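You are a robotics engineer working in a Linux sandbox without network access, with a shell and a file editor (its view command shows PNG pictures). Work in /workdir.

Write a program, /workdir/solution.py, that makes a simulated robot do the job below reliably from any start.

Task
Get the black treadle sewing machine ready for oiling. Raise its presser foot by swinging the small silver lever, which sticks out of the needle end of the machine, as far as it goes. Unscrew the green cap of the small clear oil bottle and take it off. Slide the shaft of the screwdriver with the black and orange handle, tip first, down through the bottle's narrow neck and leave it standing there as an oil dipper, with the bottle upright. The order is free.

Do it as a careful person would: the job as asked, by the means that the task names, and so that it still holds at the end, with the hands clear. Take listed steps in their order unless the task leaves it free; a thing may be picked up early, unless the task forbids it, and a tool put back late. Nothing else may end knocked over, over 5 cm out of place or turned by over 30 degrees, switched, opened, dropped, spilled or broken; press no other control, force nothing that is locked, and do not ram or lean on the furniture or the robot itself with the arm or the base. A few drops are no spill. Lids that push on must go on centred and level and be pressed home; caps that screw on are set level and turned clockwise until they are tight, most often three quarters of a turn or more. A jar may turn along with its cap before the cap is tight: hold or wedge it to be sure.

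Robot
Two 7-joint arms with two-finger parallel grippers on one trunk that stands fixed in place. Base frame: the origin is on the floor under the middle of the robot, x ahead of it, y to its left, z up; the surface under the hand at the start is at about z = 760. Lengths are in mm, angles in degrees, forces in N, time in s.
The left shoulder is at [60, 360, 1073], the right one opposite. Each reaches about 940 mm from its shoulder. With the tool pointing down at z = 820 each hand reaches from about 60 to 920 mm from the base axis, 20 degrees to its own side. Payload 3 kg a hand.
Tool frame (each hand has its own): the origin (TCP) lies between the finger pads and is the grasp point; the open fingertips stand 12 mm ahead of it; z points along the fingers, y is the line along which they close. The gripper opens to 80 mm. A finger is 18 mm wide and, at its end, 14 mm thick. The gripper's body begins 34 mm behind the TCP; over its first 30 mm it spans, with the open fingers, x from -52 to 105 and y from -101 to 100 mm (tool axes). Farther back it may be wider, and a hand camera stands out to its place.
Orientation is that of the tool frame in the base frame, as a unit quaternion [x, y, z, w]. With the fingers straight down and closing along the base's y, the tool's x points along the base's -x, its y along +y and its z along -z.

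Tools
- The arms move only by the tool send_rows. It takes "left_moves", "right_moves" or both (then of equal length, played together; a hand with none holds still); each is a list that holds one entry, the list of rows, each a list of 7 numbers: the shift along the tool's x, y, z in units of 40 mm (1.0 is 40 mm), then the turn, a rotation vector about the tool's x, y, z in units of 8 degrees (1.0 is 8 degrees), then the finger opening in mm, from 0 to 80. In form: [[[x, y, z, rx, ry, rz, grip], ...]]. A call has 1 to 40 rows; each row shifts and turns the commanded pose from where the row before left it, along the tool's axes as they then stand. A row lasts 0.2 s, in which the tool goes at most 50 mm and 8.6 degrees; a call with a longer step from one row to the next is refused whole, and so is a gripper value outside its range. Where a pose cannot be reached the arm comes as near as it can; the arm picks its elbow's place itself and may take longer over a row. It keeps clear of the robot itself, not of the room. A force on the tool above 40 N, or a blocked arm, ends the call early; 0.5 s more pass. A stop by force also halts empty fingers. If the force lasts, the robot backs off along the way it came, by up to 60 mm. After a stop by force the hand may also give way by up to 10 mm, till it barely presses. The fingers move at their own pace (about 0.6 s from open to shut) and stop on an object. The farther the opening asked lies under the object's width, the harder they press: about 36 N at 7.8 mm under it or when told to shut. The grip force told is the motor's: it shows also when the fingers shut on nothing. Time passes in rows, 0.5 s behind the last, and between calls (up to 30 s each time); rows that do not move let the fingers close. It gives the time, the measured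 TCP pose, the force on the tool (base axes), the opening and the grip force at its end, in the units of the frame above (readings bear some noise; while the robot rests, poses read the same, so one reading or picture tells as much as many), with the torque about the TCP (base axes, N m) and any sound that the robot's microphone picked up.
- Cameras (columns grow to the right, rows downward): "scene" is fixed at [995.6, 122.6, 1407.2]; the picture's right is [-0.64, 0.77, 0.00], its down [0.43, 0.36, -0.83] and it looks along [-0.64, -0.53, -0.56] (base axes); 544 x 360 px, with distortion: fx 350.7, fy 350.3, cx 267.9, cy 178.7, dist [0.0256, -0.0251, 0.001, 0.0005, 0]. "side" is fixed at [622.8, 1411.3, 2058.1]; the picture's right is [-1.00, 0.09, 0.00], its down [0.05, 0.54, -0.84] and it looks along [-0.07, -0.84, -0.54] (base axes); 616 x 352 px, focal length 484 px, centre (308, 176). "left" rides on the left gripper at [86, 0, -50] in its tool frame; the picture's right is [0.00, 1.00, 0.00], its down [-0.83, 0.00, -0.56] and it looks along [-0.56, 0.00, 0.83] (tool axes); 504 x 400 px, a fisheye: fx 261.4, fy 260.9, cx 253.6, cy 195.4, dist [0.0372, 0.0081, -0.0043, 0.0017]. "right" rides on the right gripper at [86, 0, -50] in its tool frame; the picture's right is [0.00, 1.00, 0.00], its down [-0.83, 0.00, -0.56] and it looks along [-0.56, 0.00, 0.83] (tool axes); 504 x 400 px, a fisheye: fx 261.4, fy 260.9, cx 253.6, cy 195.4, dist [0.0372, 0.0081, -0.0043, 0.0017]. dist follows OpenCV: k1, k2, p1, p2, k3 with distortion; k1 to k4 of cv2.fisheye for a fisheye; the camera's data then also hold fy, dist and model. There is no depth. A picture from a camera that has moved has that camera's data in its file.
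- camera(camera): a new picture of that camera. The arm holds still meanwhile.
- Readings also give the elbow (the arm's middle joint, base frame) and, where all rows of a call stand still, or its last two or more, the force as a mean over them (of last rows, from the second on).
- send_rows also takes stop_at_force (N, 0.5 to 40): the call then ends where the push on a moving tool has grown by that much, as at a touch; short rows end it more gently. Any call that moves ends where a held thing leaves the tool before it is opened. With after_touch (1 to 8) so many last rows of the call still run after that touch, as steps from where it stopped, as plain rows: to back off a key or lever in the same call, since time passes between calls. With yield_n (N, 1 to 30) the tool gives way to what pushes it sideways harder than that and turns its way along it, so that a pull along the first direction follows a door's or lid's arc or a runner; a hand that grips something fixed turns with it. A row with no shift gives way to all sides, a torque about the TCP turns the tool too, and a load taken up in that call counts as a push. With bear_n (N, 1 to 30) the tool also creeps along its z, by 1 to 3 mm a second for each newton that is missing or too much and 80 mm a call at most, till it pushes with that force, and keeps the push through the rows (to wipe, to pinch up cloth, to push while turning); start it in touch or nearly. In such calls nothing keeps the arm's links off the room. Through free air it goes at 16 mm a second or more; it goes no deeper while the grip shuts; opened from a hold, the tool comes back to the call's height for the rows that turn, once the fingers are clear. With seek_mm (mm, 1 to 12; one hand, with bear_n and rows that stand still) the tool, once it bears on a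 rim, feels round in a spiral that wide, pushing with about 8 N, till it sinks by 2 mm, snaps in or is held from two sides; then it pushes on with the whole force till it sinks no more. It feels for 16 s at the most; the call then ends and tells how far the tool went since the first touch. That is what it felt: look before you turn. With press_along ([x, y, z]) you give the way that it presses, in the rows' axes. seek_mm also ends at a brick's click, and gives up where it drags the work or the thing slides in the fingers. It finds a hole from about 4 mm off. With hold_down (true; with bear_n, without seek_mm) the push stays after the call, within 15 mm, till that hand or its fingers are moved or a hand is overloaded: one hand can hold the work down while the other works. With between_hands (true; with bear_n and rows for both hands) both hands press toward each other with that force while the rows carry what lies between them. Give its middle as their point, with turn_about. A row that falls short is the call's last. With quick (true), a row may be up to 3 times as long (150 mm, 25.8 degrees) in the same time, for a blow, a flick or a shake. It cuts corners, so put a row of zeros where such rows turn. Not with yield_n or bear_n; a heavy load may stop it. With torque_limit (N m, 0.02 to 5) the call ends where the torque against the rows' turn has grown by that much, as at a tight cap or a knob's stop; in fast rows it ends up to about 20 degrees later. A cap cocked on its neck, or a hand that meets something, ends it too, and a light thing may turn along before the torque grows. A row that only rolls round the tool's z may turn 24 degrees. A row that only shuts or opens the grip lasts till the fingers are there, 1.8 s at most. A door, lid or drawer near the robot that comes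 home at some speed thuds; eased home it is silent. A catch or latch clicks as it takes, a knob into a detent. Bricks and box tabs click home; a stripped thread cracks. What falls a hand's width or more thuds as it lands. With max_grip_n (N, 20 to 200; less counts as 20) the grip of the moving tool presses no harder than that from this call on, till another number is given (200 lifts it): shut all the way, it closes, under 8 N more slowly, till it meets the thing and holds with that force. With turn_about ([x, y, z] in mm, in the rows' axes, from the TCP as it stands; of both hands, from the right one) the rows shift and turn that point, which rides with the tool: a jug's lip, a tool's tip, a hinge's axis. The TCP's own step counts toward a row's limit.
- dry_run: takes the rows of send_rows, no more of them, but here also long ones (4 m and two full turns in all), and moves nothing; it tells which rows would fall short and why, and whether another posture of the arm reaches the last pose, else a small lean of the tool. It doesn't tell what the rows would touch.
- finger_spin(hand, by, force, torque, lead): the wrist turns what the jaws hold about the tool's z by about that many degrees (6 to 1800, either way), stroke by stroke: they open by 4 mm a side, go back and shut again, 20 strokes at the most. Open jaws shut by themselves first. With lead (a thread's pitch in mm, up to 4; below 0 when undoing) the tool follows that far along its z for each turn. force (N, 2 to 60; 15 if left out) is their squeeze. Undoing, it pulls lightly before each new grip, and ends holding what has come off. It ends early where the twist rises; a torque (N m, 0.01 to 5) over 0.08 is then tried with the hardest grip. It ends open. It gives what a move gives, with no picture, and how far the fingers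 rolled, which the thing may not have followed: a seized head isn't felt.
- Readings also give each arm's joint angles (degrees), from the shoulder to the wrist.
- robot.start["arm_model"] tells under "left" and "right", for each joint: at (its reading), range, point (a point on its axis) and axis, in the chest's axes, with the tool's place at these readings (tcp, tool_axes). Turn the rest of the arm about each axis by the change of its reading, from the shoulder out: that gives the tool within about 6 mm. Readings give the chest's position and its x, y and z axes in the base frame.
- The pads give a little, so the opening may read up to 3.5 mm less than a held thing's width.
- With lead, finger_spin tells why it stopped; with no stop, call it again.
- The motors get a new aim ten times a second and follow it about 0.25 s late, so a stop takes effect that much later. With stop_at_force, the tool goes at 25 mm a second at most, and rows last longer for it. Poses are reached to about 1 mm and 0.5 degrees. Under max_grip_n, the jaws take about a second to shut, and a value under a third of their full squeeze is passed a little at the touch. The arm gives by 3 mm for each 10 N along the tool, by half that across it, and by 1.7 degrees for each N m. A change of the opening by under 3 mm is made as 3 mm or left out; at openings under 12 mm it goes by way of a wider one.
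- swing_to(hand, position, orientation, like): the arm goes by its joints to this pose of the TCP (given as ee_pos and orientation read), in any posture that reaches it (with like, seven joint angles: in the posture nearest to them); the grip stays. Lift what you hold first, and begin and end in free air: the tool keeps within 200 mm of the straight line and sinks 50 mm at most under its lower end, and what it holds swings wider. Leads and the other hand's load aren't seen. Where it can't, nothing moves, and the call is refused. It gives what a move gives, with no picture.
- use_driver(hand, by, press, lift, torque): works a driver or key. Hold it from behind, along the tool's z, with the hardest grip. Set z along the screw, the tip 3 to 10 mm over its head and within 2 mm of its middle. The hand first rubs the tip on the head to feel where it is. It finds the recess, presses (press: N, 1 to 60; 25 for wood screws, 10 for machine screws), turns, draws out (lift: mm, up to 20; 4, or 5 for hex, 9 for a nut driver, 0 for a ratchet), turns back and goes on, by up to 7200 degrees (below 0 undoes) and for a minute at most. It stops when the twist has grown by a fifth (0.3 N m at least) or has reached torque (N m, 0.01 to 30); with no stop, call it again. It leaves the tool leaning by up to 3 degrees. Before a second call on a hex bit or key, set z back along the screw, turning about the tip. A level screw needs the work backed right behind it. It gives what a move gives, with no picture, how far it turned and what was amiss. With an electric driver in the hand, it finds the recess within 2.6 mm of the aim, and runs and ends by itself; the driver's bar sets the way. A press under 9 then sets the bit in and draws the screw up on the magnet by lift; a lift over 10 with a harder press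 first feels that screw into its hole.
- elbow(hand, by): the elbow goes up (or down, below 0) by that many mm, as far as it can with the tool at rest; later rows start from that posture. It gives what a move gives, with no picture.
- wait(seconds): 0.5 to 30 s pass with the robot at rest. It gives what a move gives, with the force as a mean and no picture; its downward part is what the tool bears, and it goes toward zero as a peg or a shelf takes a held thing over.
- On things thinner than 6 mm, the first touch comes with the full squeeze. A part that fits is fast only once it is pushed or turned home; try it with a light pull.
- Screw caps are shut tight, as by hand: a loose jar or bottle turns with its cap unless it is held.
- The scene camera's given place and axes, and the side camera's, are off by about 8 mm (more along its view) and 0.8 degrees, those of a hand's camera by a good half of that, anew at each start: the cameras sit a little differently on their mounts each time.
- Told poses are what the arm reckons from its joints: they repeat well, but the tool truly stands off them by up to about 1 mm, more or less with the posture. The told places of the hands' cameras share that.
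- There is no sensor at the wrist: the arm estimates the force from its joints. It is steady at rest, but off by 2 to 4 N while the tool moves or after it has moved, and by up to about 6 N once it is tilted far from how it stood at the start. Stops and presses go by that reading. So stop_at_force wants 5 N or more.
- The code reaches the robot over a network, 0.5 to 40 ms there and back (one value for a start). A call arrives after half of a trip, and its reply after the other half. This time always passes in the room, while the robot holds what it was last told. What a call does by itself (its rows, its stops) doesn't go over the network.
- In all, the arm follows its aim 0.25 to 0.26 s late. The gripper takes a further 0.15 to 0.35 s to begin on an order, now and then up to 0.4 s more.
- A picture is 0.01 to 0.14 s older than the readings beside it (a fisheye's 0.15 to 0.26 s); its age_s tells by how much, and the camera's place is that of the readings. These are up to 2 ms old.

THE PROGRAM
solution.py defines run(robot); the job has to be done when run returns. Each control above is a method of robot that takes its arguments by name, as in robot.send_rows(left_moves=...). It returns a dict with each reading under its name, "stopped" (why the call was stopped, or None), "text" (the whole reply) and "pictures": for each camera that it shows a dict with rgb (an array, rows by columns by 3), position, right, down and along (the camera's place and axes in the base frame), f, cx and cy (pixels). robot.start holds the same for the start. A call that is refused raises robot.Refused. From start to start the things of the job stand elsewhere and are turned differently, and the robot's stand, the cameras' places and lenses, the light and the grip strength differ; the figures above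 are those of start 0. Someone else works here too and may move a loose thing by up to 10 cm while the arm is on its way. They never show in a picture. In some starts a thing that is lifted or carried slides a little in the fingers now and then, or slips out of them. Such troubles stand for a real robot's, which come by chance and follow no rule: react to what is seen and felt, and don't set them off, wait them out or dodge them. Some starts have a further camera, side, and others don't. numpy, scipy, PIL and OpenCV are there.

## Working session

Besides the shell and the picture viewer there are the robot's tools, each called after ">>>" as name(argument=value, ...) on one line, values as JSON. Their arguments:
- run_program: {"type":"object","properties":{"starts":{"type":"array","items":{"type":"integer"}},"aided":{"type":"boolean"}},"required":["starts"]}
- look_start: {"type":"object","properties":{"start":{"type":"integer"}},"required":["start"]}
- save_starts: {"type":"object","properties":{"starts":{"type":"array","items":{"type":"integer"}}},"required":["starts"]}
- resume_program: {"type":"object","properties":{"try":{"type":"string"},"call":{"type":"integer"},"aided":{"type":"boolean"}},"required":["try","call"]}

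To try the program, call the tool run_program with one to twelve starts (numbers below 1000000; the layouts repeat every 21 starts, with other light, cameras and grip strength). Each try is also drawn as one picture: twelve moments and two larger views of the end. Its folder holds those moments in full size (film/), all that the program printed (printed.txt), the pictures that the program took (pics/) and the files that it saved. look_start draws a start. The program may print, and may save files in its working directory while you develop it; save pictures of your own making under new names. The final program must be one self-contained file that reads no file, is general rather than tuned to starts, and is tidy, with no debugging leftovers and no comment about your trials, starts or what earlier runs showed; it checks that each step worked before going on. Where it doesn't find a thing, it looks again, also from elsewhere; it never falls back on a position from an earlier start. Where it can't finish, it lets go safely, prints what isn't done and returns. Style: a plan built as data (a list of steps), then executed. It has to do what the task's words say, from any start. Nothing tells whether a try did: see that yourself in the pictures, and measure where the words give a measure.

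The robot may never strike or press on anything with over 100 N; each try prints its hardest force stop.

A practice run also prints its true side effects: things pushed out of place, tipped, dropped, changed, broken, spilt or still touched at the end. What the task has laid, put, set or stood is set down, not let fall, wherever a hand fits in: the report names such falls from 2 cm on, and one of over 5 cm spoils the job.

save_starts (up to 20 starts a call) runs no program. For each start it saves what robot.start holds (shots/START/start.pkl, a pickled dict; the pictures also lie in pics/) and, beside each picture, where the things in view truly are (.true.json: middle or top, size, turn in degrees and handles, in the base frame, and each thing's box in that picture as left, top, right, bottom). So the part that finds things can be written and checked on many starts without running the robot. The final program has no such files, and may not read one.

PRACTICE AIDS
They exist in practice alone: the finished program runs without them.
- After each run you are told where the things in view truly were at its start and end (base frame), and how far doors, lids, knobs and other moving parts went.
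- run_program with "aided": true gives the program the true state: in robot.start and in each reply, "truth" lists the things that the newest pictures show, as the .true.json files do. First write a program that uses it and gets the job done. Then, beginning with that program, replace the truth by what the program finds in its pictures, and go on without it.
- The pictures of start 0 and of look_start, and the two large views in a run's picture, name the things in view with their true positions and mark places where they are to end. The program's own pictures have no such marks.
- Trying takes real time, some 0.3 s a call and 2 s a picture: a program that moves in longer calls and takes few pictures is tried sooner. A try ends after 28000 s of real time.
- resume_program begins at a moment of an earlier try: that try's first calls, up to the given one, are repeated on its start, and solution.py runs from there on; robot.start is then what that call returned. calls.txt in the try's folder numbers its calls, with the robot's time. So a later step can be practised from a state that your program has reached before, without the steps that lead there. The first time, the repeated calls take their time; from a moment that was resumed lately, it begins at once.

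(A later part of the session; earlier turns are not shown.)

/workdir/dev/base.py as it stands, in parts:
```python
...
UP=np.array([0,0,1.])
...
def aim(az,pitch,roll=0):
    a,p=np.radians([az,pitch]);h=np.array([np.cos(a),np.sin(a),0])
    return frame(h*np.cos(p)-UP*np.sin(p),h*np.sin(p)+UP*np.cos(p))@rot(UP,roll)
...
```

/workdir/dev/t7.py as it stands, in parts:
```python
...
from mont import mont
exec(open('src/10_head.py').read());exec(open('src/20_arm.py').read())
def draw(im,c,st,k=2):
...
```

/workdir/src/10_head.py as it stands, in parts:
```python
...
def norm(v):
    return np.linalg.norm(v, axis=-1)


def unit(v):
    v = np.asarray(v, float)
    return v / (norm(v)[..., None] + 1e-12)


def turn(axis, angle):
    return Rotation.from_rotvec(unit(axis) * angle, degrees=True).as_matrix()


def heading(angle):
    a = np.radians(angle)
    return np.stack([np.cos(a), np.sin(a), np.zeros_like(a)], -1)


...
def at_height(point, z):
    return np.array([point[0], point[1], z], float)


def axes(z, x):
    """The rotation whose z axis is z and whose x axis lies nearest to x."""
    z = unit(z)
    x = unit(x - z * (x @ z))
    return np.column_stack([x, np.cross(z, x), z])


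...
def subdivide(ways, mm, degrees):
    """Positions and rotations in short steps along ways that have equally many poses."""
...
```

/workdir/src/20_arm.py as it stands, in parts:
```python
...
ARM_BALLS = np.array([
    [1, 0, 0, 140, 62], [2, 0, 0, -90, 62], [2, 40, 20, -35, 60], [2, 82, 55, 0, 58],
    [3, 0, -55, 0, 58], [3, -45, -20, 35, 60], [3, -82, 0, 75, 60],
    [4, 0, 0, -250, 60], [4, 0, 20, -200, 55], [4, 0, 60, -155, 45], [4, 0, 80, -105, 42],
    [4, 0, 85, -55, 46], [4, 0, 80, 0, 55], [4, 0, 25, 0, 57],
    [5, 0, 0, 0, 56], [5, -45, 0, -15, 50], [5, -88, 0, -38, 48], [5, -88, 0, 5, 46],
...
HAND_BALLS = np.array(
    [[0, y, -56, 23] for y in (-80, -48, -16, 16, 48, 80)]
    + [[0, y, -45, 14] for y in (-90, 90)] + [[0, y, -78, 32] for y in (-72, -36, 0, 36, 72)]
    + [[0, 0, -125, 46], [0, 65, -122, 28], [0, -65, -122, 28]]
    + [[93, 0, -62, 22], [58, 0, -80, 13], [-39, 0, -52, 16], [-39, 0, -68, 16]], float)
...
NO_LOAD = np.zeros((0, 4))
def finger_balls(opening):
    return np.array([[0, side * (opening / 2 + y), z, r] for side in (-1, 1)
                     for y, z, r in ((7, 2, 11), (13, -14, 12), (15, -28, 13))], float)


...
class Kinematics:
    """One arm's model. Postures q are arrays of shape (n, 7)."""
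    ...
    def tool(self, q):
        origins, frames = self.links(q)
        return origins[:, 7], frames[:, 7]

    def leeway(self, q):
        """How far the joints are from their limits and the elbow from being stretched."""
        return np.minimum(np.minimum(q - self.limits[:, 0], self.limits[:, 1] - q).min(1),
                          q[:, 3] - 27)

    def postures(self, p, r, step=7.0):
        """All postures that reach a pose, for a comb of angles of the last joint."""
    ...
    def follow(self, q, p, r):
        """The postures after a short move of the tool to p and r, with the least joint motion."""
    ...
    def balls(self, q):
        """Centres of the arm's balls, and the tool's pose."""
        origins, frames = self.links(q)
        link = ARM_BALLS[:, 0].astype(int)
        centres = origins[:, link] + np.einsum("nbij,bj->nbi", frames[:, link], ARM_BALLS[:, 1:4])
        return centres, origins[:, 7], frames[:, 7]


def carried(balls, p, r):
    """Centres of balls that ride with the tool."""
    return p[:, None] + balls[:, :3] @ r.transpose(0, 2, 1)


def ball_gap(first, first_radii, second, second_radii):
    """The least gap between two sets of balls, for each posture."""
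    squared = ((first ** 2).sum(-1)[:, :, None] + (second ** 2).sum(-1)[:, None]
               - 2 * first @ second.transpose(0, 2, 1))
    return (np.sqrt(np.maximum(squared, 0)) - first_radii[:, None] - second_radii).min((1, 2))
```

View /workdir/view/a.png

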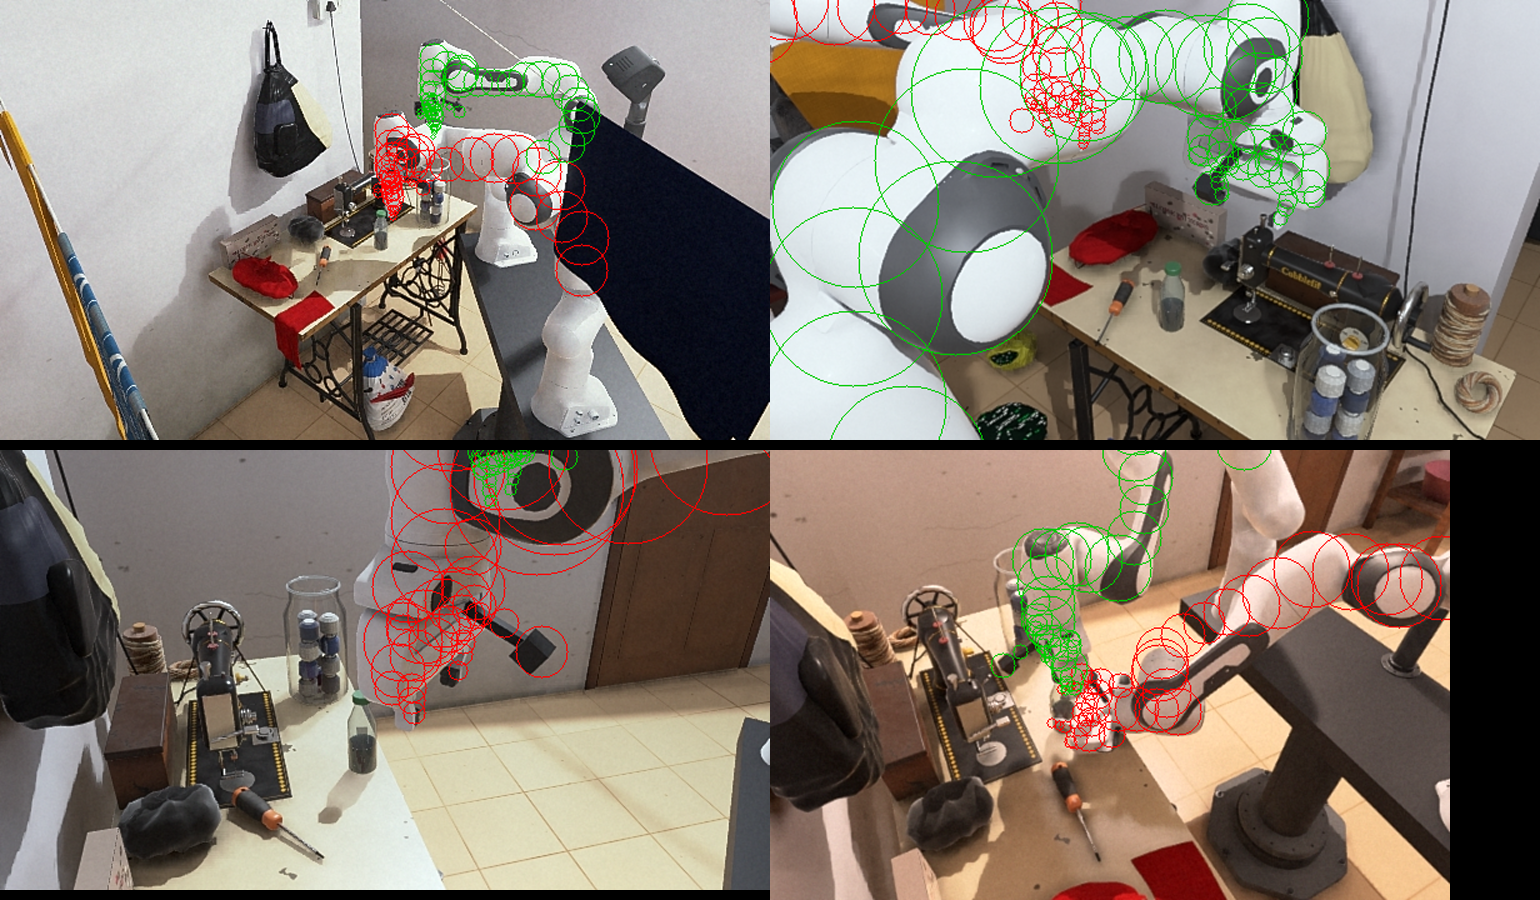

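```bash
cd /workdir; python3 - <<'E'
s=open('src/20_arm.py').read()
s=s.replace('''        centres = origins[:, link] + np.einsum("nbij,bj->nbi", frames[:, link], ARM_BALLS[:, 1:4])
''','''        offsets = ARM_BALLS[:, 1:4] * [1, self.sign[0], 1]
        centres = origins[:, link] + np.einsum("nbij,bj->nbi", frames[:, link], offsets)
''')
open('src/20_arm.py','w').write(s)
E
cat > src/30_plan.py <<'E'


# ---------------------------------------------------------------------------------------------
# Free space and motion planning
# ---------------------------------------------------------------------------------------------

# An upright prism with rounded edges: a rectangle (centre, half sides, yaw) grown by a radius.
Solid = namedtuple("Solid", "name centre half radius low high yaw")
# A way that an arm can go: which of the offered ways, its postures from end to end, its merit.
Option = namedtuple("Option", "index postures merit")


def block(name, x, y, z, radius=0.0):
    half = np.array([np.ptp(x), np.ptp(y)]) / 2 - radius
    return Solid(name, np.array([np.mean(x), np.mean(y), 0]), half, radius, z[0], z[1], 0.0)


def column(name, centre, radius, low, high):
    return Solid(name, at_height(centre, 0), np.zeros(2), radius, low, high, 0.0)


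# The room that the arms keep out of, in the machine's frame: the origin is under the middle of
# its bed, x points to its back and y to its needle end.
TABLE_TOP = ((-275, 210), (-365, 620))
KEEP_OUT = [
    block("table", *TABLE_TOP, (0, TABLE)),
    block("bed", (-92, 92), (-187, 187), (TABLE, 768)),
    block("bobbin", (-88, -42), (-33, 13), (TABLE, 780)),
    block("head", (-27, 37), (86, 149), (850, 978), 8),
    block("needle", (-12, 22), (105, 135), (TABLE, 1008)),
    block("tension", (-56, -20), (104, 136), (880, 965)),
    block("lever", (-51, 30), (149, 168), (825, 895)),
    block("arm", (-25, 45), (-180, 90), (885, 1005)),
    block("pillar", (-52, 55), (-180, -75), (TABLE, 970)),
    block("wheel", (-70, 90), (-235, -175), (TABLE, 1000)),
    column("jar", (-197, -165), 70, TABLE, 1018),
    column("rags", (98, 235), 68, TABLE, 842),
    block("bundle", (-135, 140), (445, 600), (TABLE, 845), 45),
    block("boxes", (92, 260), (-365, 140), (TABLE, 900)),
    block("patterns", (140, 260), (140, 620), (TABLE, 870)),
    block("wall", (125, 600), (-1500, 1500), (980, 2500)),
    block("laundry", (-1500, 600), (1120, 1500), (0, 2500)),
    block("laundry", (-1500, -950), (500, 1500), (1340, 2500)),
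    block("laundry", (-1500, 600), (-1500, 1500), (1640, 2500)),
]
ROBOT_STAND = [block("stand", (-290, 170), (-570, 570), (0, 745)),
               column("stand", (-160, 0), 45, 745, 1750)]
ARM_PAD = 12.0      # extra gap that the links keep, since their posture is less sure than the tool's
NEAR_GAP = 4.0      # least gap of a planned working motion
FREE_GAP = 22.0     # least gap on the way between two of them
LEEWAY = 13.0       # least distance of the joints from their limits


def solid_gaps(solids, centres, radii):
    """Gaps of shape (postures, balls, solids)."""
    table = np.array([[*s.centre[:2], *s.half, s.radius, (s.low + s.high) / 2, (s.high - s.low) / 2,
                       *heading(s.yaw)[:2]] for s in solids], np.float32)
    cx, cy, hx, hy, radius, cz, hz, cos, sin = table.T
    centres = centres.astype(np.float32)
    dx, dy = centres[..., :1] - cx, centres[..., 1:2] - cy
    u, v = np.abs(dx * cos + dy * sin) - hx, np.abs(dy * cos - dx * sin) - hy
    flat = np.sqrt(np.maximum(u, 0) ** 2 + np.maximum(v, 0) ** 2) - radius
    tall = np.abs(centres[..., 2:] - cz) - hz
    outside = np.sqrt(np.maximum(flat, 0) ** 2 + np.maximum(tall, 0) ** 2)
    return outside + np.minimum(np.maximum(flat, tall), 0) - radii.astype(np.float32)[:, None]


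class Space:
    """What one arm has to keep clear of. Fingers and load may meet the solids named in touch."""

    def __init__(self, arm, solids, other, opening, load=NO_LOAD, touch=()):
        self.arm, self.solids = arm, solids
        self.other_centres, self.other_radii = other
        self.hand = np.vstack([HAND_BALLS, finger_balls(opening), load])
        self.free_pairs = np.outer(np.arange(len(self.hand)) >= len(HAND_BALLS),
                                   [s.name in touch for s in solids])
        self.trunk = [column("trunk", arm.shoulder, 85, 745, 1000),
                      column("trunk", arm.shoulder, 135, 1000, 1140)]

    def hand_gap(self, p, r):
        centres, radii = carried(self.hand, p, r), self.hand[:, 3]
        gaps = np.where(self.free_pairs, np.inf, solid_gaps(self.solids, centres, radii))
        return np.minimum(gaps.min((1, 2)), self.other_gap(centres, radii))

    def other_gap(self, centres, radii):
        return ball_gap(centres, radii, self.other_centres[None], self.other_radii)

    def link_gap(self, q):
        centres, p, r = self.arm.balls(q)
        radii = ARM_BALLS[:, 4] + ARM_PAD
        hand, hand_radii = carried(self.hand, p, r), self.hand[:, 3]
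        return np.min([
            solid_gaps(self.solids, centres, radii).min((1, 2)),
            self.other_gap(centres, radii),
            solid_gaps(self.trunk, centres[:, 8:], radii[8:]).min((1, 2)),
            solid_gaps(self.trunk, hand, hand_radii).min((1, 2)),
            ball_gap(hand, hand_radii, centres[:, :11], radii[:11]) + 20], axis=0)

    def gap(self, q):
        return np.minimum(self.link_gap(q), self.hand_gap(*self.arm.tool(q)))

    def options(self, ways, near=None, costs=None, start=None, gap=NEAR_GAP, leeway=LEEWAY):
        """The ways that the arm can follow, with the postures to do so, the best first.

        Postures close to `near` are preferred; with `start`, only that first posture is tried.
        """
        p, r = subdivide(ways, 25, 12)
        hand = np.min([self.hand_gap(p[:, t], r[:, t]) for t in range(p.shape[1])], axis=0)
        seeds = [(i, start[None] if start is not None else self.arm.postures(p[i, 0], r[i, 0]))
                 for i in np.flatnonzero(hand >= gap)]
        index = np.array([i for i, q in seeds for _ in q], int)
        if not len(index):
            return []
        trail = np.concatenate([q for _, q in seeds])[:, None]
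        least, slack = np.full((2, len(index)), np.inf)
        for t in range(p.shape[1]):
            q = self.arm.follow(trail[:, -1], p[index, t], r[index, t])
            slack = np.minimum(slack, self.arm.leeway(q))
            keep = ((slack >= leeway) & (np.abs(q - trail[:, -1]).max(1) < 22)
                    & (norm(self.arm.tool(q)[0] - p[index, t]) < 1))
            if keep.any():
                least[keep] = np.minimum(least[keep], self.link_gap(q[keep]))
            keep &= least >= gap
            if not keep.any():
                return []
            trail = np.concatenate([trail, q[:, None]], 1)[keep]
            index, least, slack = index[keep], least[keep], slack[keep]
        merit = np.minimum(hand[index], 25) + np.minimum(least, 50) / 2 + np.minimum(slack, 32)
        if near is not None:
            merit -= norm(trail[:, 0] - near) / 12
        if costs is not None:
            merit -= np.asarray(costs)[index]
        return [Option(index[k], trail[k, 1:], merit[k]) for k in np.argsort(-merit)]

    def route(self, start, goal, rng):
        """Postures that lead from start to goal by straight joint motions, or None."""
        ends = np.array([start, goal])
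        end_gaps = self.gap(ends)

        def free(a, b):
            q = np.linspace(a, b, int(np.abs(b - a).max() / 2.5) + 2)
            from_ends = np.abs(q[:, None] - ends).max(2)
            return bool((self.gap(q) >= np.minimum((end_gaps - 3 + from_ends).min(1), FREE_GAP)).all())

        if free(start, goal):
            return [start, goal]
        low = np.maximum(ends.min(0) - 70, self.arm.limits[:, 0] + 8)
        high = np.minimum(ends.max(0) + 70, self.arm.limits[:, 1] - 8)
        trees = [[[start]], [[goal]]]
        for k in range(1500):
            grown, other = trees[k % 2], trees[1 - k % 2]
            target = rng.uniform(low, high)
            branch = min(grown, key=lambda path: norm(path[-1] - target))
            q = branch[-1] + unit(target - branch[-1]) * min(45, norm(target - branch[-1]))
            if not free(branch[-1], q):
                continue
            grown.append(branch + [q])
            meeting = min(other, key=lambda path: norm(path[-1] - q))
            if free(q, meeting[-1]):
                path = grown[-1] + meeting[::-1]
                return self.shortened(path[::-1] if k % 2 else path, free, rng)
        return None

    @staticmethod
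    def shortened(path, free, rng):
        for _ in range(40):
            if len(path) > 2:
                i, j = np.sort(rng.choice(len(path) - 1, 2, replace=False))
                a, b = (path[k] + (path[k + 1] - path[k]) * rng.random() for k in (i, j))
                if free(a, b):
                    path = path[:i + 1] + [a, b] + path[j + 1:]
        kept, i = [path[0]], 0
        while i < len(path) - 1:
            i = next(j for j in range(len(path) - 1, i, -1) if j == i + 1 or free(path[i], path[j]))
            kept.append(path[i])
        return kept
E
cat > dev/layouts.py <<'E'
import json,glob,pickle,numpy as np
def truth_of(s):
    th={}
    for f in glob.glob(f'shots/{s}/pics/*.true.json'):
        for t in json.load(open(f))['things']: th[t['name']]=t
    return th
def machine_of(L):
    a=np.array(L['axis']);yaw=np.round(np.degrees(np.arctan2(a[0],-a[1])));c,s=np.cos(np.radians(yaw)),np.sin(np.radians(yaw))
    M=np.array([[c,-s,0],[s,c,0],[0,0,1]]);o=np.array(L['pivot'])-M@[25,153,874]
    return o,float(yaw)
def start_of(s): return pickle.load(open(f'shots/{s}/start.pkl','rb'))
E
cat > dev/t8.py <<'E'
import sys,time;sys.path.insert(0,'dev')
from layouts import *
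for f in sorted(glob.glob('src/[123]0*.py')): exec(open(f).read())
np.set_printoptions(precision=0,suppress=True,linewidth=170)
far=(np.array([[0,0,5000.]]),np.array([1.]))
for s in range(21):
    t0=time.time()
    st=start_of(s);T=truth_of(s);o,yaw=machine_of(T['treadle machine foot lever']);M=turn(UP,yaw)
    solids=[k._replace(centre=o+M@k.centre,yaw=yaw) for k in KEEP_OUT]+ROBOT_STAND
    B=at_height(T['hair oil bottle']['centre'],0);D=T['cross screwdriver'];t=heading(D['yaw']);c=at_height(D['centre'],776)
    drv=[Solid('driver',c-t*51,np.array([34,0]),17,760,792,D['yaw']),Solid('driver',c+t*51,np.array([51,0]),3,760,778,D['yaw'])]
    bot=[column('bottle',B,26,760,870),column('bottle',B,18,870,916)]
    out=[]
    for h in ('left','right'):
        K=Kinematics(h,st)
        par=list(product(yaw+np.arange(-100,101,10),(0,8)))
        ways=[[(B+UP*(820-p)-aim(a,p)[:,2]*110+UP*60,aim(a,p)),(B+UP*(820-p)-aim(a,p)[:,2]*70,aim(a,p)),(B+UP*(820-p),aim(a,p))] for a,p in par]
        O=Space(K,solids+drv,far,80).options(ways,gap=3);hold=sorted({int(par[k.index][0]-yaw) for k in O})
        par=list(yaw+np.arange(0,360,15))
        ways=[[(B+UP*1000,aim(a,90)),(B+UP*912,aim(a,90)),(B+UP*912,aim(a+60,90))] for a in par]
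        O=Space(K,solids+drv,far,60).options(ways);spin=len({k.index for k in O})
        par=list(product((-20,-10,0,10,20,30),(1,-1)));ways=[]
        for tau,side in par:
            z=t*np.sin(np.radians(tau))-UP*np.cos(np.radians(tau));R=axes(z,t*side);g=c-t*62+UP*1;ways.append([(g-z*120,R),(g,R),(g+UP*100,R)])
        O=Space(K,solids+bot,far,56,touch=('table',)).options(ways);pick=sorted({par[k.index][0]*1+0 for k in O})
        par=list(product(yaw+np.arange(-120,121,15),(0,30),(0,180)));ways=[[(B+UP*1100,aim(a,p,r)),(B+UP*970,aim(a,p,r)),(B+UP*970-aim(a,p,r)[:,2]*70,aim(a,p,r))] for a,p,r in par]
        O=Space(K,solids+bot,far,80).options(ways);ins=[len({k.index for k in O if par[k.index][1]==p}) for p in (0,30)]
        out.append(f"{h[0]} hold {hold[:1]+hold[-1:]} spin {spin} pick {pick[:1]+pick[-1:]} ins {ins}")
    print(s,' | '.join(out),round(time.time()-t0,1))
E
python3 dev/t8.py
```

```text
0 l hold [-60, 30] spin 0 pick [] ins [13, 16] | r hold [-80, -10] spin 17 pick [-20, 10] ins [8, 16] 0.7
1 l hold [-40, 30] spin 16 pick [20, 20] ins [12, 22] | r hold [-40, 40] spin 0 pick [] ins [10, 16] 0.7
2 l hold [-60, 20] spin 0 pick [-20, 0] ins [11, 20] | r hold [-60, 40] spin 16 pick [-20, 20] ins [9, 30] 0.8
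3 l hold [-10, 40] spin 18 pick [-10, 20] ins [14, 24] | r hold [-10, 60] spin 20 pick [-10, 0] ins [11, 27] 0.9
4 l hold [-50, 0] spin 0 pick [0, 30] ins [8, 10] | r hold [-70, -10] spin 17 pick [-20, 30] ins [4, 11] 0.6
5 l hold [-40, 10] spin 19 pick [-20, 30] ins [12, 20] | r hold [-40, 60] spin 0 pick [-10, 30] ins [14, 22] 0.8
6 l hold [] spin 0 pick [] ins [0, 0] | r hold [-80, -20] spin 2 pick [-20, 0] ins [5, 12] 0.4
7 l hold [-70, -10] spin 0 pick [-20, 30] ins [10, 16] | r hold [-100, 0] spin 5 pick [-20, 30] ins [9, 17] 0.6
8 l hold [-80, 0] spin 0 pick [-20, 0] ins [11, 18] | r hold [-80, 20] spin 16 pick [-20, 20] ins [9, 19] 0.7
9 l hold [-90, 10] spin 20 pick [] ins [12, 20] | r hold [-70, 40] spin 0 pick [] ins [11, 18] 0.7
10 l hold [-20, 30] spin 0 pick [-20, 20] ins [13, 20] | r hold [-20, 50] spin 6 pick [-20, 0] ins [10, 26] 0.7
11 l hold [-40, -20] spin 0 pick [-20, 30] ins [7, 11] | r hold [-100, -10] spin 1 pick [-20, 30] ins [8, 16] 0.5
12 l hold [-60, 30] spin 0 pick [] ins [12, 16] | r hold [-90, 0] spin 20 pick [] ins [8, 18] 0.7
13 l hold [-80, 40] spin 20 pick [] ins [16, 24] | r hold [-70, 60] spin 21 pick [] ins [11, 28] 1.0
14 l hold [-100, 0] spin 0 pick [-20, 30] ins [11, 16] | r hold [-100, 0] spin 5 pick [-10, 30] ins [9, 20] 0.7
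15 l hold [-100, 0] spin 4 pick [-20, 30] ins [11, 16] | r hold [-70, 0] spin 2 pick [] ins [7, 12] 0.7
16 l hold [-90, 20] spin 0 pick [] ins [11, 18] | r hold [-90, 20] spin 21 pick [] ins [7, 28] 0.8
17 l hold [-10, 40] spin 4 pick [-20, -10] ins [14, 26] | r hold [-10, 20] spin 0 pick [] ins [5, 17] 0.7
18 l hold [-60, -10] spin 0 pick [-10, 30] ins [6, 14] | r hold [-60, 10] spin 6 pick [-20, 30] ins [5, 16] 0.6
19 l hold [] spin 20 pick [0, 30] ins [18, 26] | r hold [60, 70] spin 20 pick [0, 20] ins [10, 26] 0.9
20 l hold [-100, 50] spin 22 pick [-20, 20] ins [17, 28] | r hold [-30, 30] spin 19 pick [] ins [7, 18] 1.0
```

```bash
cd /workdir; ls; ls src dev runs; cat src/10_head.py src/20_arm.py src/30_plan.py
```

```text
dev
pics
runs
shots
solution.py
src
start0
view
dev:
base.py
ctl.pkl
kin0.py
layouts.py
mont.py
t1.py
t2.py
t3.py
t4.py
t5.py
t6.py
t7.py
t8.py
tab.py
x1.py

runs:
003_start2
004_start2
005_start2
006_start2
007_start2
008_start2
009_start2

src:
10_head.py
20_arm.py
30_plan.py
"""Gets the treadle sewing machine ready for oiling.

The job is a list of steps (PLAN, at the end of the file), each with an action and a test that
tells whether it is done. Things are found in the pictures of the hand cameras, and every motion
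is tried on a model of the arms and the work place before it is sent.

Lengths are in mm, angles in degrees, forces in N. A pose is a pair (position, rotation matrix).
"""
from collections import namedtuple
from itertools import product

import cv2
import numpy as np
from scipy import ndimage
from scipy.optimize import least_squares
from scipy.spatial.transform import Rotation


class Setback(Exception):
    """A step did not go as planned and has to be tried again."""


# ---------------------------------------------------------------------------------------------
# Geometry
# ---------------------------------------------------------------------------------------------

X, Y, UP = np.eye(3)
TABLE = 760.0


def norm(v):
    return np.linalg.norm(v, axis=-1)


def unit(v):
    v = np.asarray(v, float)
    return v / (norm(v)[..., None] + 1e-12)


def turn(axis, angle):
    return Rotation.from_rotvec(unit(axis) * angle, degrees=True).as_matrix()


def heading(angle):
    a = np.radians(angle)
    return np.stack([np.cos(a), np.sin(a), np.zeros_like(a)], -1)


def bearing(v):
    return float(np.degrees(np.arctan2(v[1], v[0])))


def at_height(point, z):
    return np.array([point[0], point[1], z], float)


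def axes(z, x):
    """The rotation whose z axis is z and whose x axis lies nearest to x."""
    z = unit(z)
    x = unit(x - z * (x @ z))
    return np.column_stack([x, np.cross(z, x), z])


def aim(azimuth, pitch, roll=0.0):
    """Fingers along the azimuth and down by the pitch; at roll 0 the camera is on top."""
    return turn(UP, azimuth) @ turn(Y, pitch) @ axes(X, UP) @ turn(UP, roll)


def twist(first, second):
    """The rotation vector that leads from the first rotation to the second, in the first's axes."""
    return Rotation.from_matrix(np.swapaxes(first, -1, -2) @ second).as_rotvec(degrees=True)


def subdivide(ways, mm, degrees):
    """Positions and rotations in short steps along ways that have equally many poses."""
    p = np.array([[pose[0] for pose in way] for way in ways], float)
    r = np.array([[pose[1] for pose in way] for way in ways], float)
    points, rotations = [p[:, 0]], [r[:, 0]]
    for k in range(p.shape[1] - 1):
        shift, roll = p[:, k + 1] - p[:, k], twist(r[:, k], r[:, k + 1])
        count = int(np.ceil(max(norm(shift).max() / mm, norm(roll).max() / degrees, 1e-6)))
        for share in np.arange(1, count + 1) / count:
            points.append(p[:, k] + shift * share)
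            rotations.append(r[:, k] @ Rotation.from_rotvec(roll * share, degrees=True).as_matrix())
    return np.stack(points, 1), np.stack(rotations, 1)


# ---------------------------------------------------------------------------------------------
# The arms: kinematics and a body made of balls
# ---------------------------------------------------------------------------------------------

# From joint to joint with all angles at zero; the joints turn about z and y by turns.
LINKS = np.array([[0, 0, 0], [0, 0, 0], [0, 0, 316], [82.5, 0, 0], [-82.5, 0, 384], [0, 0, 0],
                  [-88, 0, 107], [0, 0, 100]], float)
# link, x, y, z, radius
ARM_BALLS = np.array([
    [1, 0, 0, 140, 62], [2, 0, 0, -90, 62], [2, 40, 20, -35, 60], [2, 82, 55, 0, 58],
    [3, 0, -55, 0, 58], [3, -45, -20, 35, 60], [3, -82, 0, 75, 60],
    [4, 0, 0, -250, 60], [4, 0, 20, -200, 55], [4, 0, 60, -155, 45], [4, 0, 80, -105, 42],
    [4, 0, 85, -55, 46], [4, 0, 80, 0, 55], [4, 0, 25, 0, 57],
    [5, 0, 0, 0, 56], [5, -45, 0, -15, 50], [5, -88, 0, -38, 48], [5, -88, 0, 5, 46],
    [5, -88, 0, 45, 46]], float)
# x, y, z, radius in the tool's frame: palm, back of the hand, wrist, camera, box opposite it
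HAND_BALLS = np.array(
    [[0, y, -56, 23] for y in (-80, -48, -16, 16, 48, 80)]
    + [[0, y, -45, 14] for y in (-90, 90)] + [[0, y, -78, 32] for y in (-72, -36, 0, 36, 72)]
    + [[0, 0, -125, 46], [0, 65, -122, 28], [0, -65, -122, 28]]
    + [[93, 0, -62, 22], [58, 0, -80, 13], [-39, 0, -52, 16], [-39, 0, -68, 16]], float)
FINGERTIP = 12.0
OPEN = 80.0
LENS = np.array([86.0, 0.0, -50.0])
LENS_AXES = axes(np.array([-0.5625, 0.0, 0.8268]), X)
NO_LOAD = np.zeros((0, 4))


def finger_balls(opening):
    return np.array([[0, side * (opening / 2 + y), z, r] for side in (-1, 1)
                     for y, z, r in ((7, 2, 11), (13, -14, 12), (15, -28, 13))], float)


def about_y(a):
    c, s, o = np.cos(a), np.sin(a), np.zeros_like(a)
    return np.stack([c, o, s, o, o + 1, o, -s, o, c], -1).reshape(a.shape + (3, 3))


def about_z(a):
    c, s, o = np.cos(a), np.sin(a), np.zeros_like(a)
    return np.stack([c, -s, o, s, c, o, o, o, o + 1], -1).reshape(a.shape + (3, 3))


class Kinematics:
    """One arm's model. Postures q are arrays of shape (n, 7)."""

    def __init__(self, name, start):
        model = start["arm_model"][name]
        self.name = name
        self.limits = np.array(model["range"], float)
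        self.shoulder = np.array(start["chest position"], float) + model["point"][0]
        self.sign = np.where(np.arange(7) % 2, 1.0, np.sign(model["axis"][0][2]))

    def links(self, q):
        """Origins and axes of the seven links and of the tool."""
        a = np.radians(q * self.sign)
        p, r = np.tile(self.shoulder, (len(q), 1)), np.tile(np.eye(3), (len(q), 1, 1))
        origins, frames = [], []
        for j, link in enumerate(LINKS):
            p = p + r @ link
            if j < 7:
                r = r @ (about_y if j % 2 else about_z)(a[:, j])
            origins.append(p)
            frames.append(r)
        return np.stack(origins, 1), np.stack(frames, 1)

    def tool(self, q):
        origins, frames = self.links(q)
        return origins[:, 7], frames[:, 7]

    def leeway(self, q):
        """How far the joints are from their limits and the elbow from being stretched."""
        return np.minimum(np.minimum(q - self.limits[:, 0], self.limits[:, 1] - q).min(1),
                          q[:, 3] - 27)

    def postures(self, p, r, step=7.0):
        """All postures that reach a pose, for a comb of angles of the last joint."""
        q7 = np.arange(*self.limits[6], step)
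        r6 = r @ about_z(-np.radians(q7 * self.sign[6]))
        wrist = p - r @ LINKS[7] - r6 @ LINKS[6] - self.shoulder
        upper, fore = LINKS[2] + LINKS[3], LINKS[4]
        found = []
        with np.errstate(invalid="ignore"):
            bend = (norm(wrist) ** 2 - upper @ upper - fore @ fore) / (2 * norm(upper) * norm(fore))
            q4 = np.arccos(bend) + np.arctan2(upper[0], upper[2]) - np.arctan2(fore[0], fore[2])
            v = about_y(-q4) @ upper + fore
            w = np.einsum("nji,nj->ni", r6, wrist)
            first = np.arcsin(-w[:, 1] / v[:, 0])
            for q5, s in product((first, np.pi - first), (1, -1)):
                q6 = np.arctan2(v[:, 0] * np.cos(q5), v[:, 2]) - np.arctan2(w[:, 0], w[:, 2])
                m = r6 @ about_y(-q6) @ about_z(-q5) @ about_y(-q4)
                q = np.column_stack([np.arctan2(s * m[:, 1, 2], s * m[:, 0, 2]),
                                     s * np.arccos(np.clip(m[:, 2, 2], -1, 1)),
                                     np.arctan2(s * m[:, 2, 1], -s * m[:, 2, 0]), q4, q5, q6])
                found.append(np.column_stack([(np.degrees(q) * self.sign[:6] + 180) % 360 - 180, q7]))
            q = np.concatenate(found)
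            return q[self.leeway(q) > 0]

    def follow(self, q, p, r):
        """The postures after a short move of the tool to p and r, with the least joint motion."""
        for _ in range(2):
            origins, frames = self.links(q)
            spin = np.stack([frames[:, j, :, 1 if j % 2 else 2] * self.sign[j] for j in range(7)], 1)
            jacobian = np.concatenate([np.cross(spin, origins[:, 7:] - origins[:, :7]) / 300, spin], 2)
            error = np.concatenate([(p - origins[:, 7]) / 300,
                                    np.cross(frames[:, 7], r, axis=1).sum(2) / 2], 1)
            gram = jacobian.transpose(0, 2, 1) @ jacobian + 1e-5 * np.eye(6)
            q = q + np.degrees(jacobian @ np.linalg.solve(gram, error[..., None]))[..., 0]
        return q

    def balls(self, q):
        """Centres of the arm's balls, and the tool's pose."""
        origins, frames = self.links(q)
        link = ARM_BALLS[:, 0].astype(int)
        offsets = ARM_BALLS[:, 1:4] * [1, self.sign[0], 1]
        centres = origins[:, link] + np.einsum("nbij,bj->nbi", frames[:, link], offsets)
        return centres, origins[:, 7], frames[:, 7]


def carried(balls, p, r):
    """Centres of balls that ride with the tool."""
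    return p[:, None] + balls[:, :3] @ r.transpose(0, 2, 1)


def ball_gap(first, first_radii, second, second_radii):
    """The least gap between two sets of balls, for each posture."""
    squared = ((first ** 2).sum(-1)[:, :, None] + (second ** 2).sum(-1)[:, None]
               - 2 * first @ second.transpose(0, 2, 1))
    return (np.sqrt(np.maximum(squared, 0)) - first_radii[:, None] - second_radii).min((1, 2))


# ---------------------------------------------------------------------------------------------
# Free space and motion planning
# ---------------------------------------------------------------------------------------------

# An upright prism with rounded edges: a rectangle (centre, half sides, yaw) grown by a radius.
Solid = namedtuple("Solid", "name centre half radius low high yaw")
# A way that an arm can go: which of the offered ways, its postures from end to end, its merit.
Option = namedtuple("Option", "index postures merit")


def block(name, x, y, z, radius=0.0):
    half = np.array([np.ptp(x), np.ptp(y)]) / 2 - radius
    return Solid(name, np.array([np.mean(x), np.mean(y), 0]), half, radius, z[0], z[1], 0.0)


def column(name, centre, radius, low, high):
    return Solid(name, at_height(centre, 0), np.zeros(2), radius, low, high, 0.0)


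# The room that the arms keep out of, in the machine's frame: the origin is under the middle of
# its bed, x points to its back and y to its needle end.
TABLE_TOP = ((-275, 210), (-365, 620))
KEEP_OUT = [
    block("table", *TABLE_TOP, (0, TABLE)),
    block("bed", (-92, 92), (-187, 187), (TABLE, 768)),
    block("bobbin", (-88, -42), (-33, 13), (TABLE, 780)),
    block("head", (-27, 37), (86, 149), (850, 978), 8),
    block("needle", (-12, 22), (105, 135), (TABLE, 1008)),
    block("tension", (-56, -20), (104, 136), (880, 965)),
    block("lever", (-51, 30), (149, 168), (825, 895)),
    block("arm", (-25, 45), (-180, 90), (885, 1005)),
    block("pillar", (-52, 55), (-180, -75), (TABLE, 970)),
    block("wheel", (-70, 90), (-235, -175), (TABLE, 1000)),
    column("jar", (-197, -165), 70, TABLE, 1018),
    column("rags", (98, 235), 68, TABLE, 842),
    block("bundle", (-135, 140), (445, 600), (TABLE, 845), 45),
    block("boxes", (92, 260), (-365, 140), (TABLE, 900)),
    block("patterns", (140, 260), (140, 620), (TABLE, 870)),
    block("wall", (125, 600), (-1500, 1500), (980, 2500)),
    block("laundry", (-1500, 600), (1120, 1500), (0, 2500)),
    block("laundry", (-1500, -950), (500, 1500), (1340, 2500)),
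    block("laundry", (-1500, 600), (-1500, 1500), (1640, 2500)),
]
ROBOT_STAND = [block("stand", (-290, 170), (-570, 570), (0, 745)),
               column("stand", (-160, 0), 45, 745, 1750)]
ARM_PAD = 12.0      # extra gap that the links keep, since their posture is less sure than the tool's
NEAR_GAP = 4.0      # least gap of a planned working motion
FREE_GAP = 22.0     # least gap on the way between two of them
LEEWAY = 13.0       # least distance of the joints from their limits


def solid_gaps(solids, centres, radii):
    """Gaps of shape (postures, balls, solids)."""
    table = np.array([[*s.centre[:2], *s.half, s.radius, (s.low + s.high) / 2, (s.high - s.low) / 2,
                       *heading(s.yaw)[:2]] for s in solids], np.float32)
    cx, cy, hx, hy, radius, cz, hz, cos, sin = table.T
    centres = centres.astype(np.float32)
    dx, dy = centres[..., :1] - cx, centres[..., 1:2] - cy
    u, v = np.abs(dx * cos + dy * sin) - hx, np.abs(dy * cos - dx * sin) - hy
    flat = np.sqrt(np.maximum(u, 0) ** 2 + np.maximum(v, 0) ** 2) - radius
    tall = np.abs(centres[..., 2:] - cz) - hz
    outside = np.sqrt(np.maximum(flat, 0) ** 2 + np.maximum(tall, 0) ** 2)
    return outside + np.minimum(np.maximum(flat, tall), 0) - radii.astype(np.float32)[:, None]


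class Space:
    """What one arm has to keep clear of. Fingers and load may meet the solids named in touch."""

    def __init__(self, arm, solids, other, opening, load=NO_LOAD, touch=()):
        self.arm, self.solids = arm, solids
        self.other_centres, self.other_radii = other
        self.hand = np.vstack([HAND_BALLS, finger_balls(opening), load])
        self.free_pairs = np.outer(np.arange(len(self.hand)) >= len(HAND_BALLS),
                                   [s.name in touch for s in solids])
        self.trunk = [column("trunk", arm.shoulder, 85, 745, 1000),
                      column("trunk", arm.shoulder, 135, 1000, 1140)]

    def hand_gap(self, p, r):
        centres, radii = carried(self.hand, p, r), self.hand[:, 3]
        gaps = np.where(self.free_pairs, np.inf, solid_gaps(self.solids, centres, radii))
        return np.minimum(gaps.min((1, 2)), self.other_gap(centres, radii))

    def other_gap(self, centres, radii):
        return ball_gap(centres, radii, self.other_centres[None], self.other_radii)

    def link_gap(self, q):
        centres, p, r = self.arm.balls(q)
        radii = ARM_BALLS[:, 4] + ARM_PAD
        hand, hand_radii = carried(self.hand, p, r), self.hand[:, 3]
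        return np.min([
            solid_gaps(self.solids, centres, radii).min((1, 2)),
            self.other_gap(centres, radii),
            solid_gaps(self.trunk, centres[:, 8:], radii[8:]).min((1, 2)),
            solid_gaps(self.trunk, hand, hand_radii).min((1, 2)),
            ball_gap(hand, hand_radii, centres[:, :11], radii[:11]) + 20], axis=0)

    def gap(self, q):
        return np.minimum(self.link_gap(q), self.hand_gap(*self.arm.tool(q)))

    def options(self, ways, near=None, costs=None, start=None, gap=NEAR_GAP, leeway=LEEWAY):
        """The ways that the arm can follow, with the postures to do so, the best first.

        Postures close to `near` are preferred; with `start`, only that first posture is tried.
        """
        p, r = subdivide(ways, 25, 12)
        hand = np.min([self.hand_gap(p[:, t], r[:, t]) for t in range(p.shape[1])], axis=0)
        seeds = [(i, start[None] if start is not None else self.arm.postures(p[i, 0], r[i, 0]))
                 for i in np.flatnonzero(hand >= gap)]
        index = np.array([i for i, q in seeds for _ in q], int)
        if not len(index):
            return []
        trail = np.concatenate([q for _, q in seeds])[:, None]
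        least, slack = np.full((2, len(index)), np.inf)
        for t in range(p.shape[1]):
            q = self.arm.follow(trail[:, -1], p[index, t], r[index, t])
            slack = np.minimum(slack, self.arm.leeway(q))
            keep = ((slack >= leeway) & (np.abs(q - trail[:, -1]).max(1) < 22)
                    & (norm(self.arm.tool(q)[0] - p[index, t]) < 1))
            if keep.any():
                least[keep] = np.minimum(least[keep], self.link_gap(q[keep]))
            keep &= least >= gap
            if not keep.any():
                return []
            trail = np.concatenate([trail, q[:, None]], 1)[keep]
            index, least, slack = index[keep], least[keep], slack[keep]
        merit = np.minimum(hand[index], 25) + np.minimum(least, 50) / 2 + np.minimum(slack, 32)
        if near is not None:
            merit -= norm(trail[:, 0] - near) / 12
        if costs is not None:
            merit -= np.asarray(costs)[index]
        return [Option(index[k], trail[k, 1:], merit[k]) for k in np.argsort(-merit)]

    def route(self, start, goal, rng):
        """Postures that lead from start to goal by straight joint motions, or None."""
        ends = np.array([start, goal])
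        end_gaps = self.gap(ends)

        def free(a, b):
            q = np.linspace(a, b, int(np.abs(b - a).max() / 2.5) + 2)
            from_ends = np.abs(q[:, None] - ends).max(2)
            return bool((self.gap(q) >= np.minimum((end_gaps - 3 + from_ends).min(1), FREE_GAP)).all())

        if free(start, goal):
            return [start, goal]
        low = np.maximum(ends.min(0) - 70, self.arm.limits[:, 0] + 8)
        high = np.minimum(ends.max(0) + 70, self.arm.limits[:, 1] - 8)
        trees = [[[start]], [[goal]]]
        for k in range(1500):
            grown, other = trees[k % 2], trees[1 - k % 2]
            target = rng.uniform(low, high)
            branch = min(grown, key=lambda path: norm(path[-1] - target))
            q = branch[-1] + unit(target - branch[-1]) * min(45, norm(target - branch[-1]))
            if not free(branch[-1], q):
                continue
            grown.append(branch + [q])
            meeting = min(other, key=lambda path: norm(path[-1] - q))
            if free(q, meeting[-1]):
                path = grown[-1] + meeting[::-1]
                return self.shortened(path[::-1] if k % 2 else path, free, rng)
        return None

    @staticmethod
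    def shortened(path, free, rng):
        for _ in range(40):
            if len(path) > 2:
                i, j = np.sort(rng.choice(len(path) - 1, 2, replace=False))
                a, b = (path[k] + (path[k + 1] - path[k]) * rng.random() for k in (i, j))
                if free(a, b):
                    path = path[:i + 1] + [a, b] + path[j + 1:]
        kept, i = [path[0]], 0
        while i < len(path) - 1:
            i = next(j for j in range(len(path) - 1, i, -1) if j == i + 1 or free(path[i], path[j]))
            kept.append(path[i])
        return kept
```

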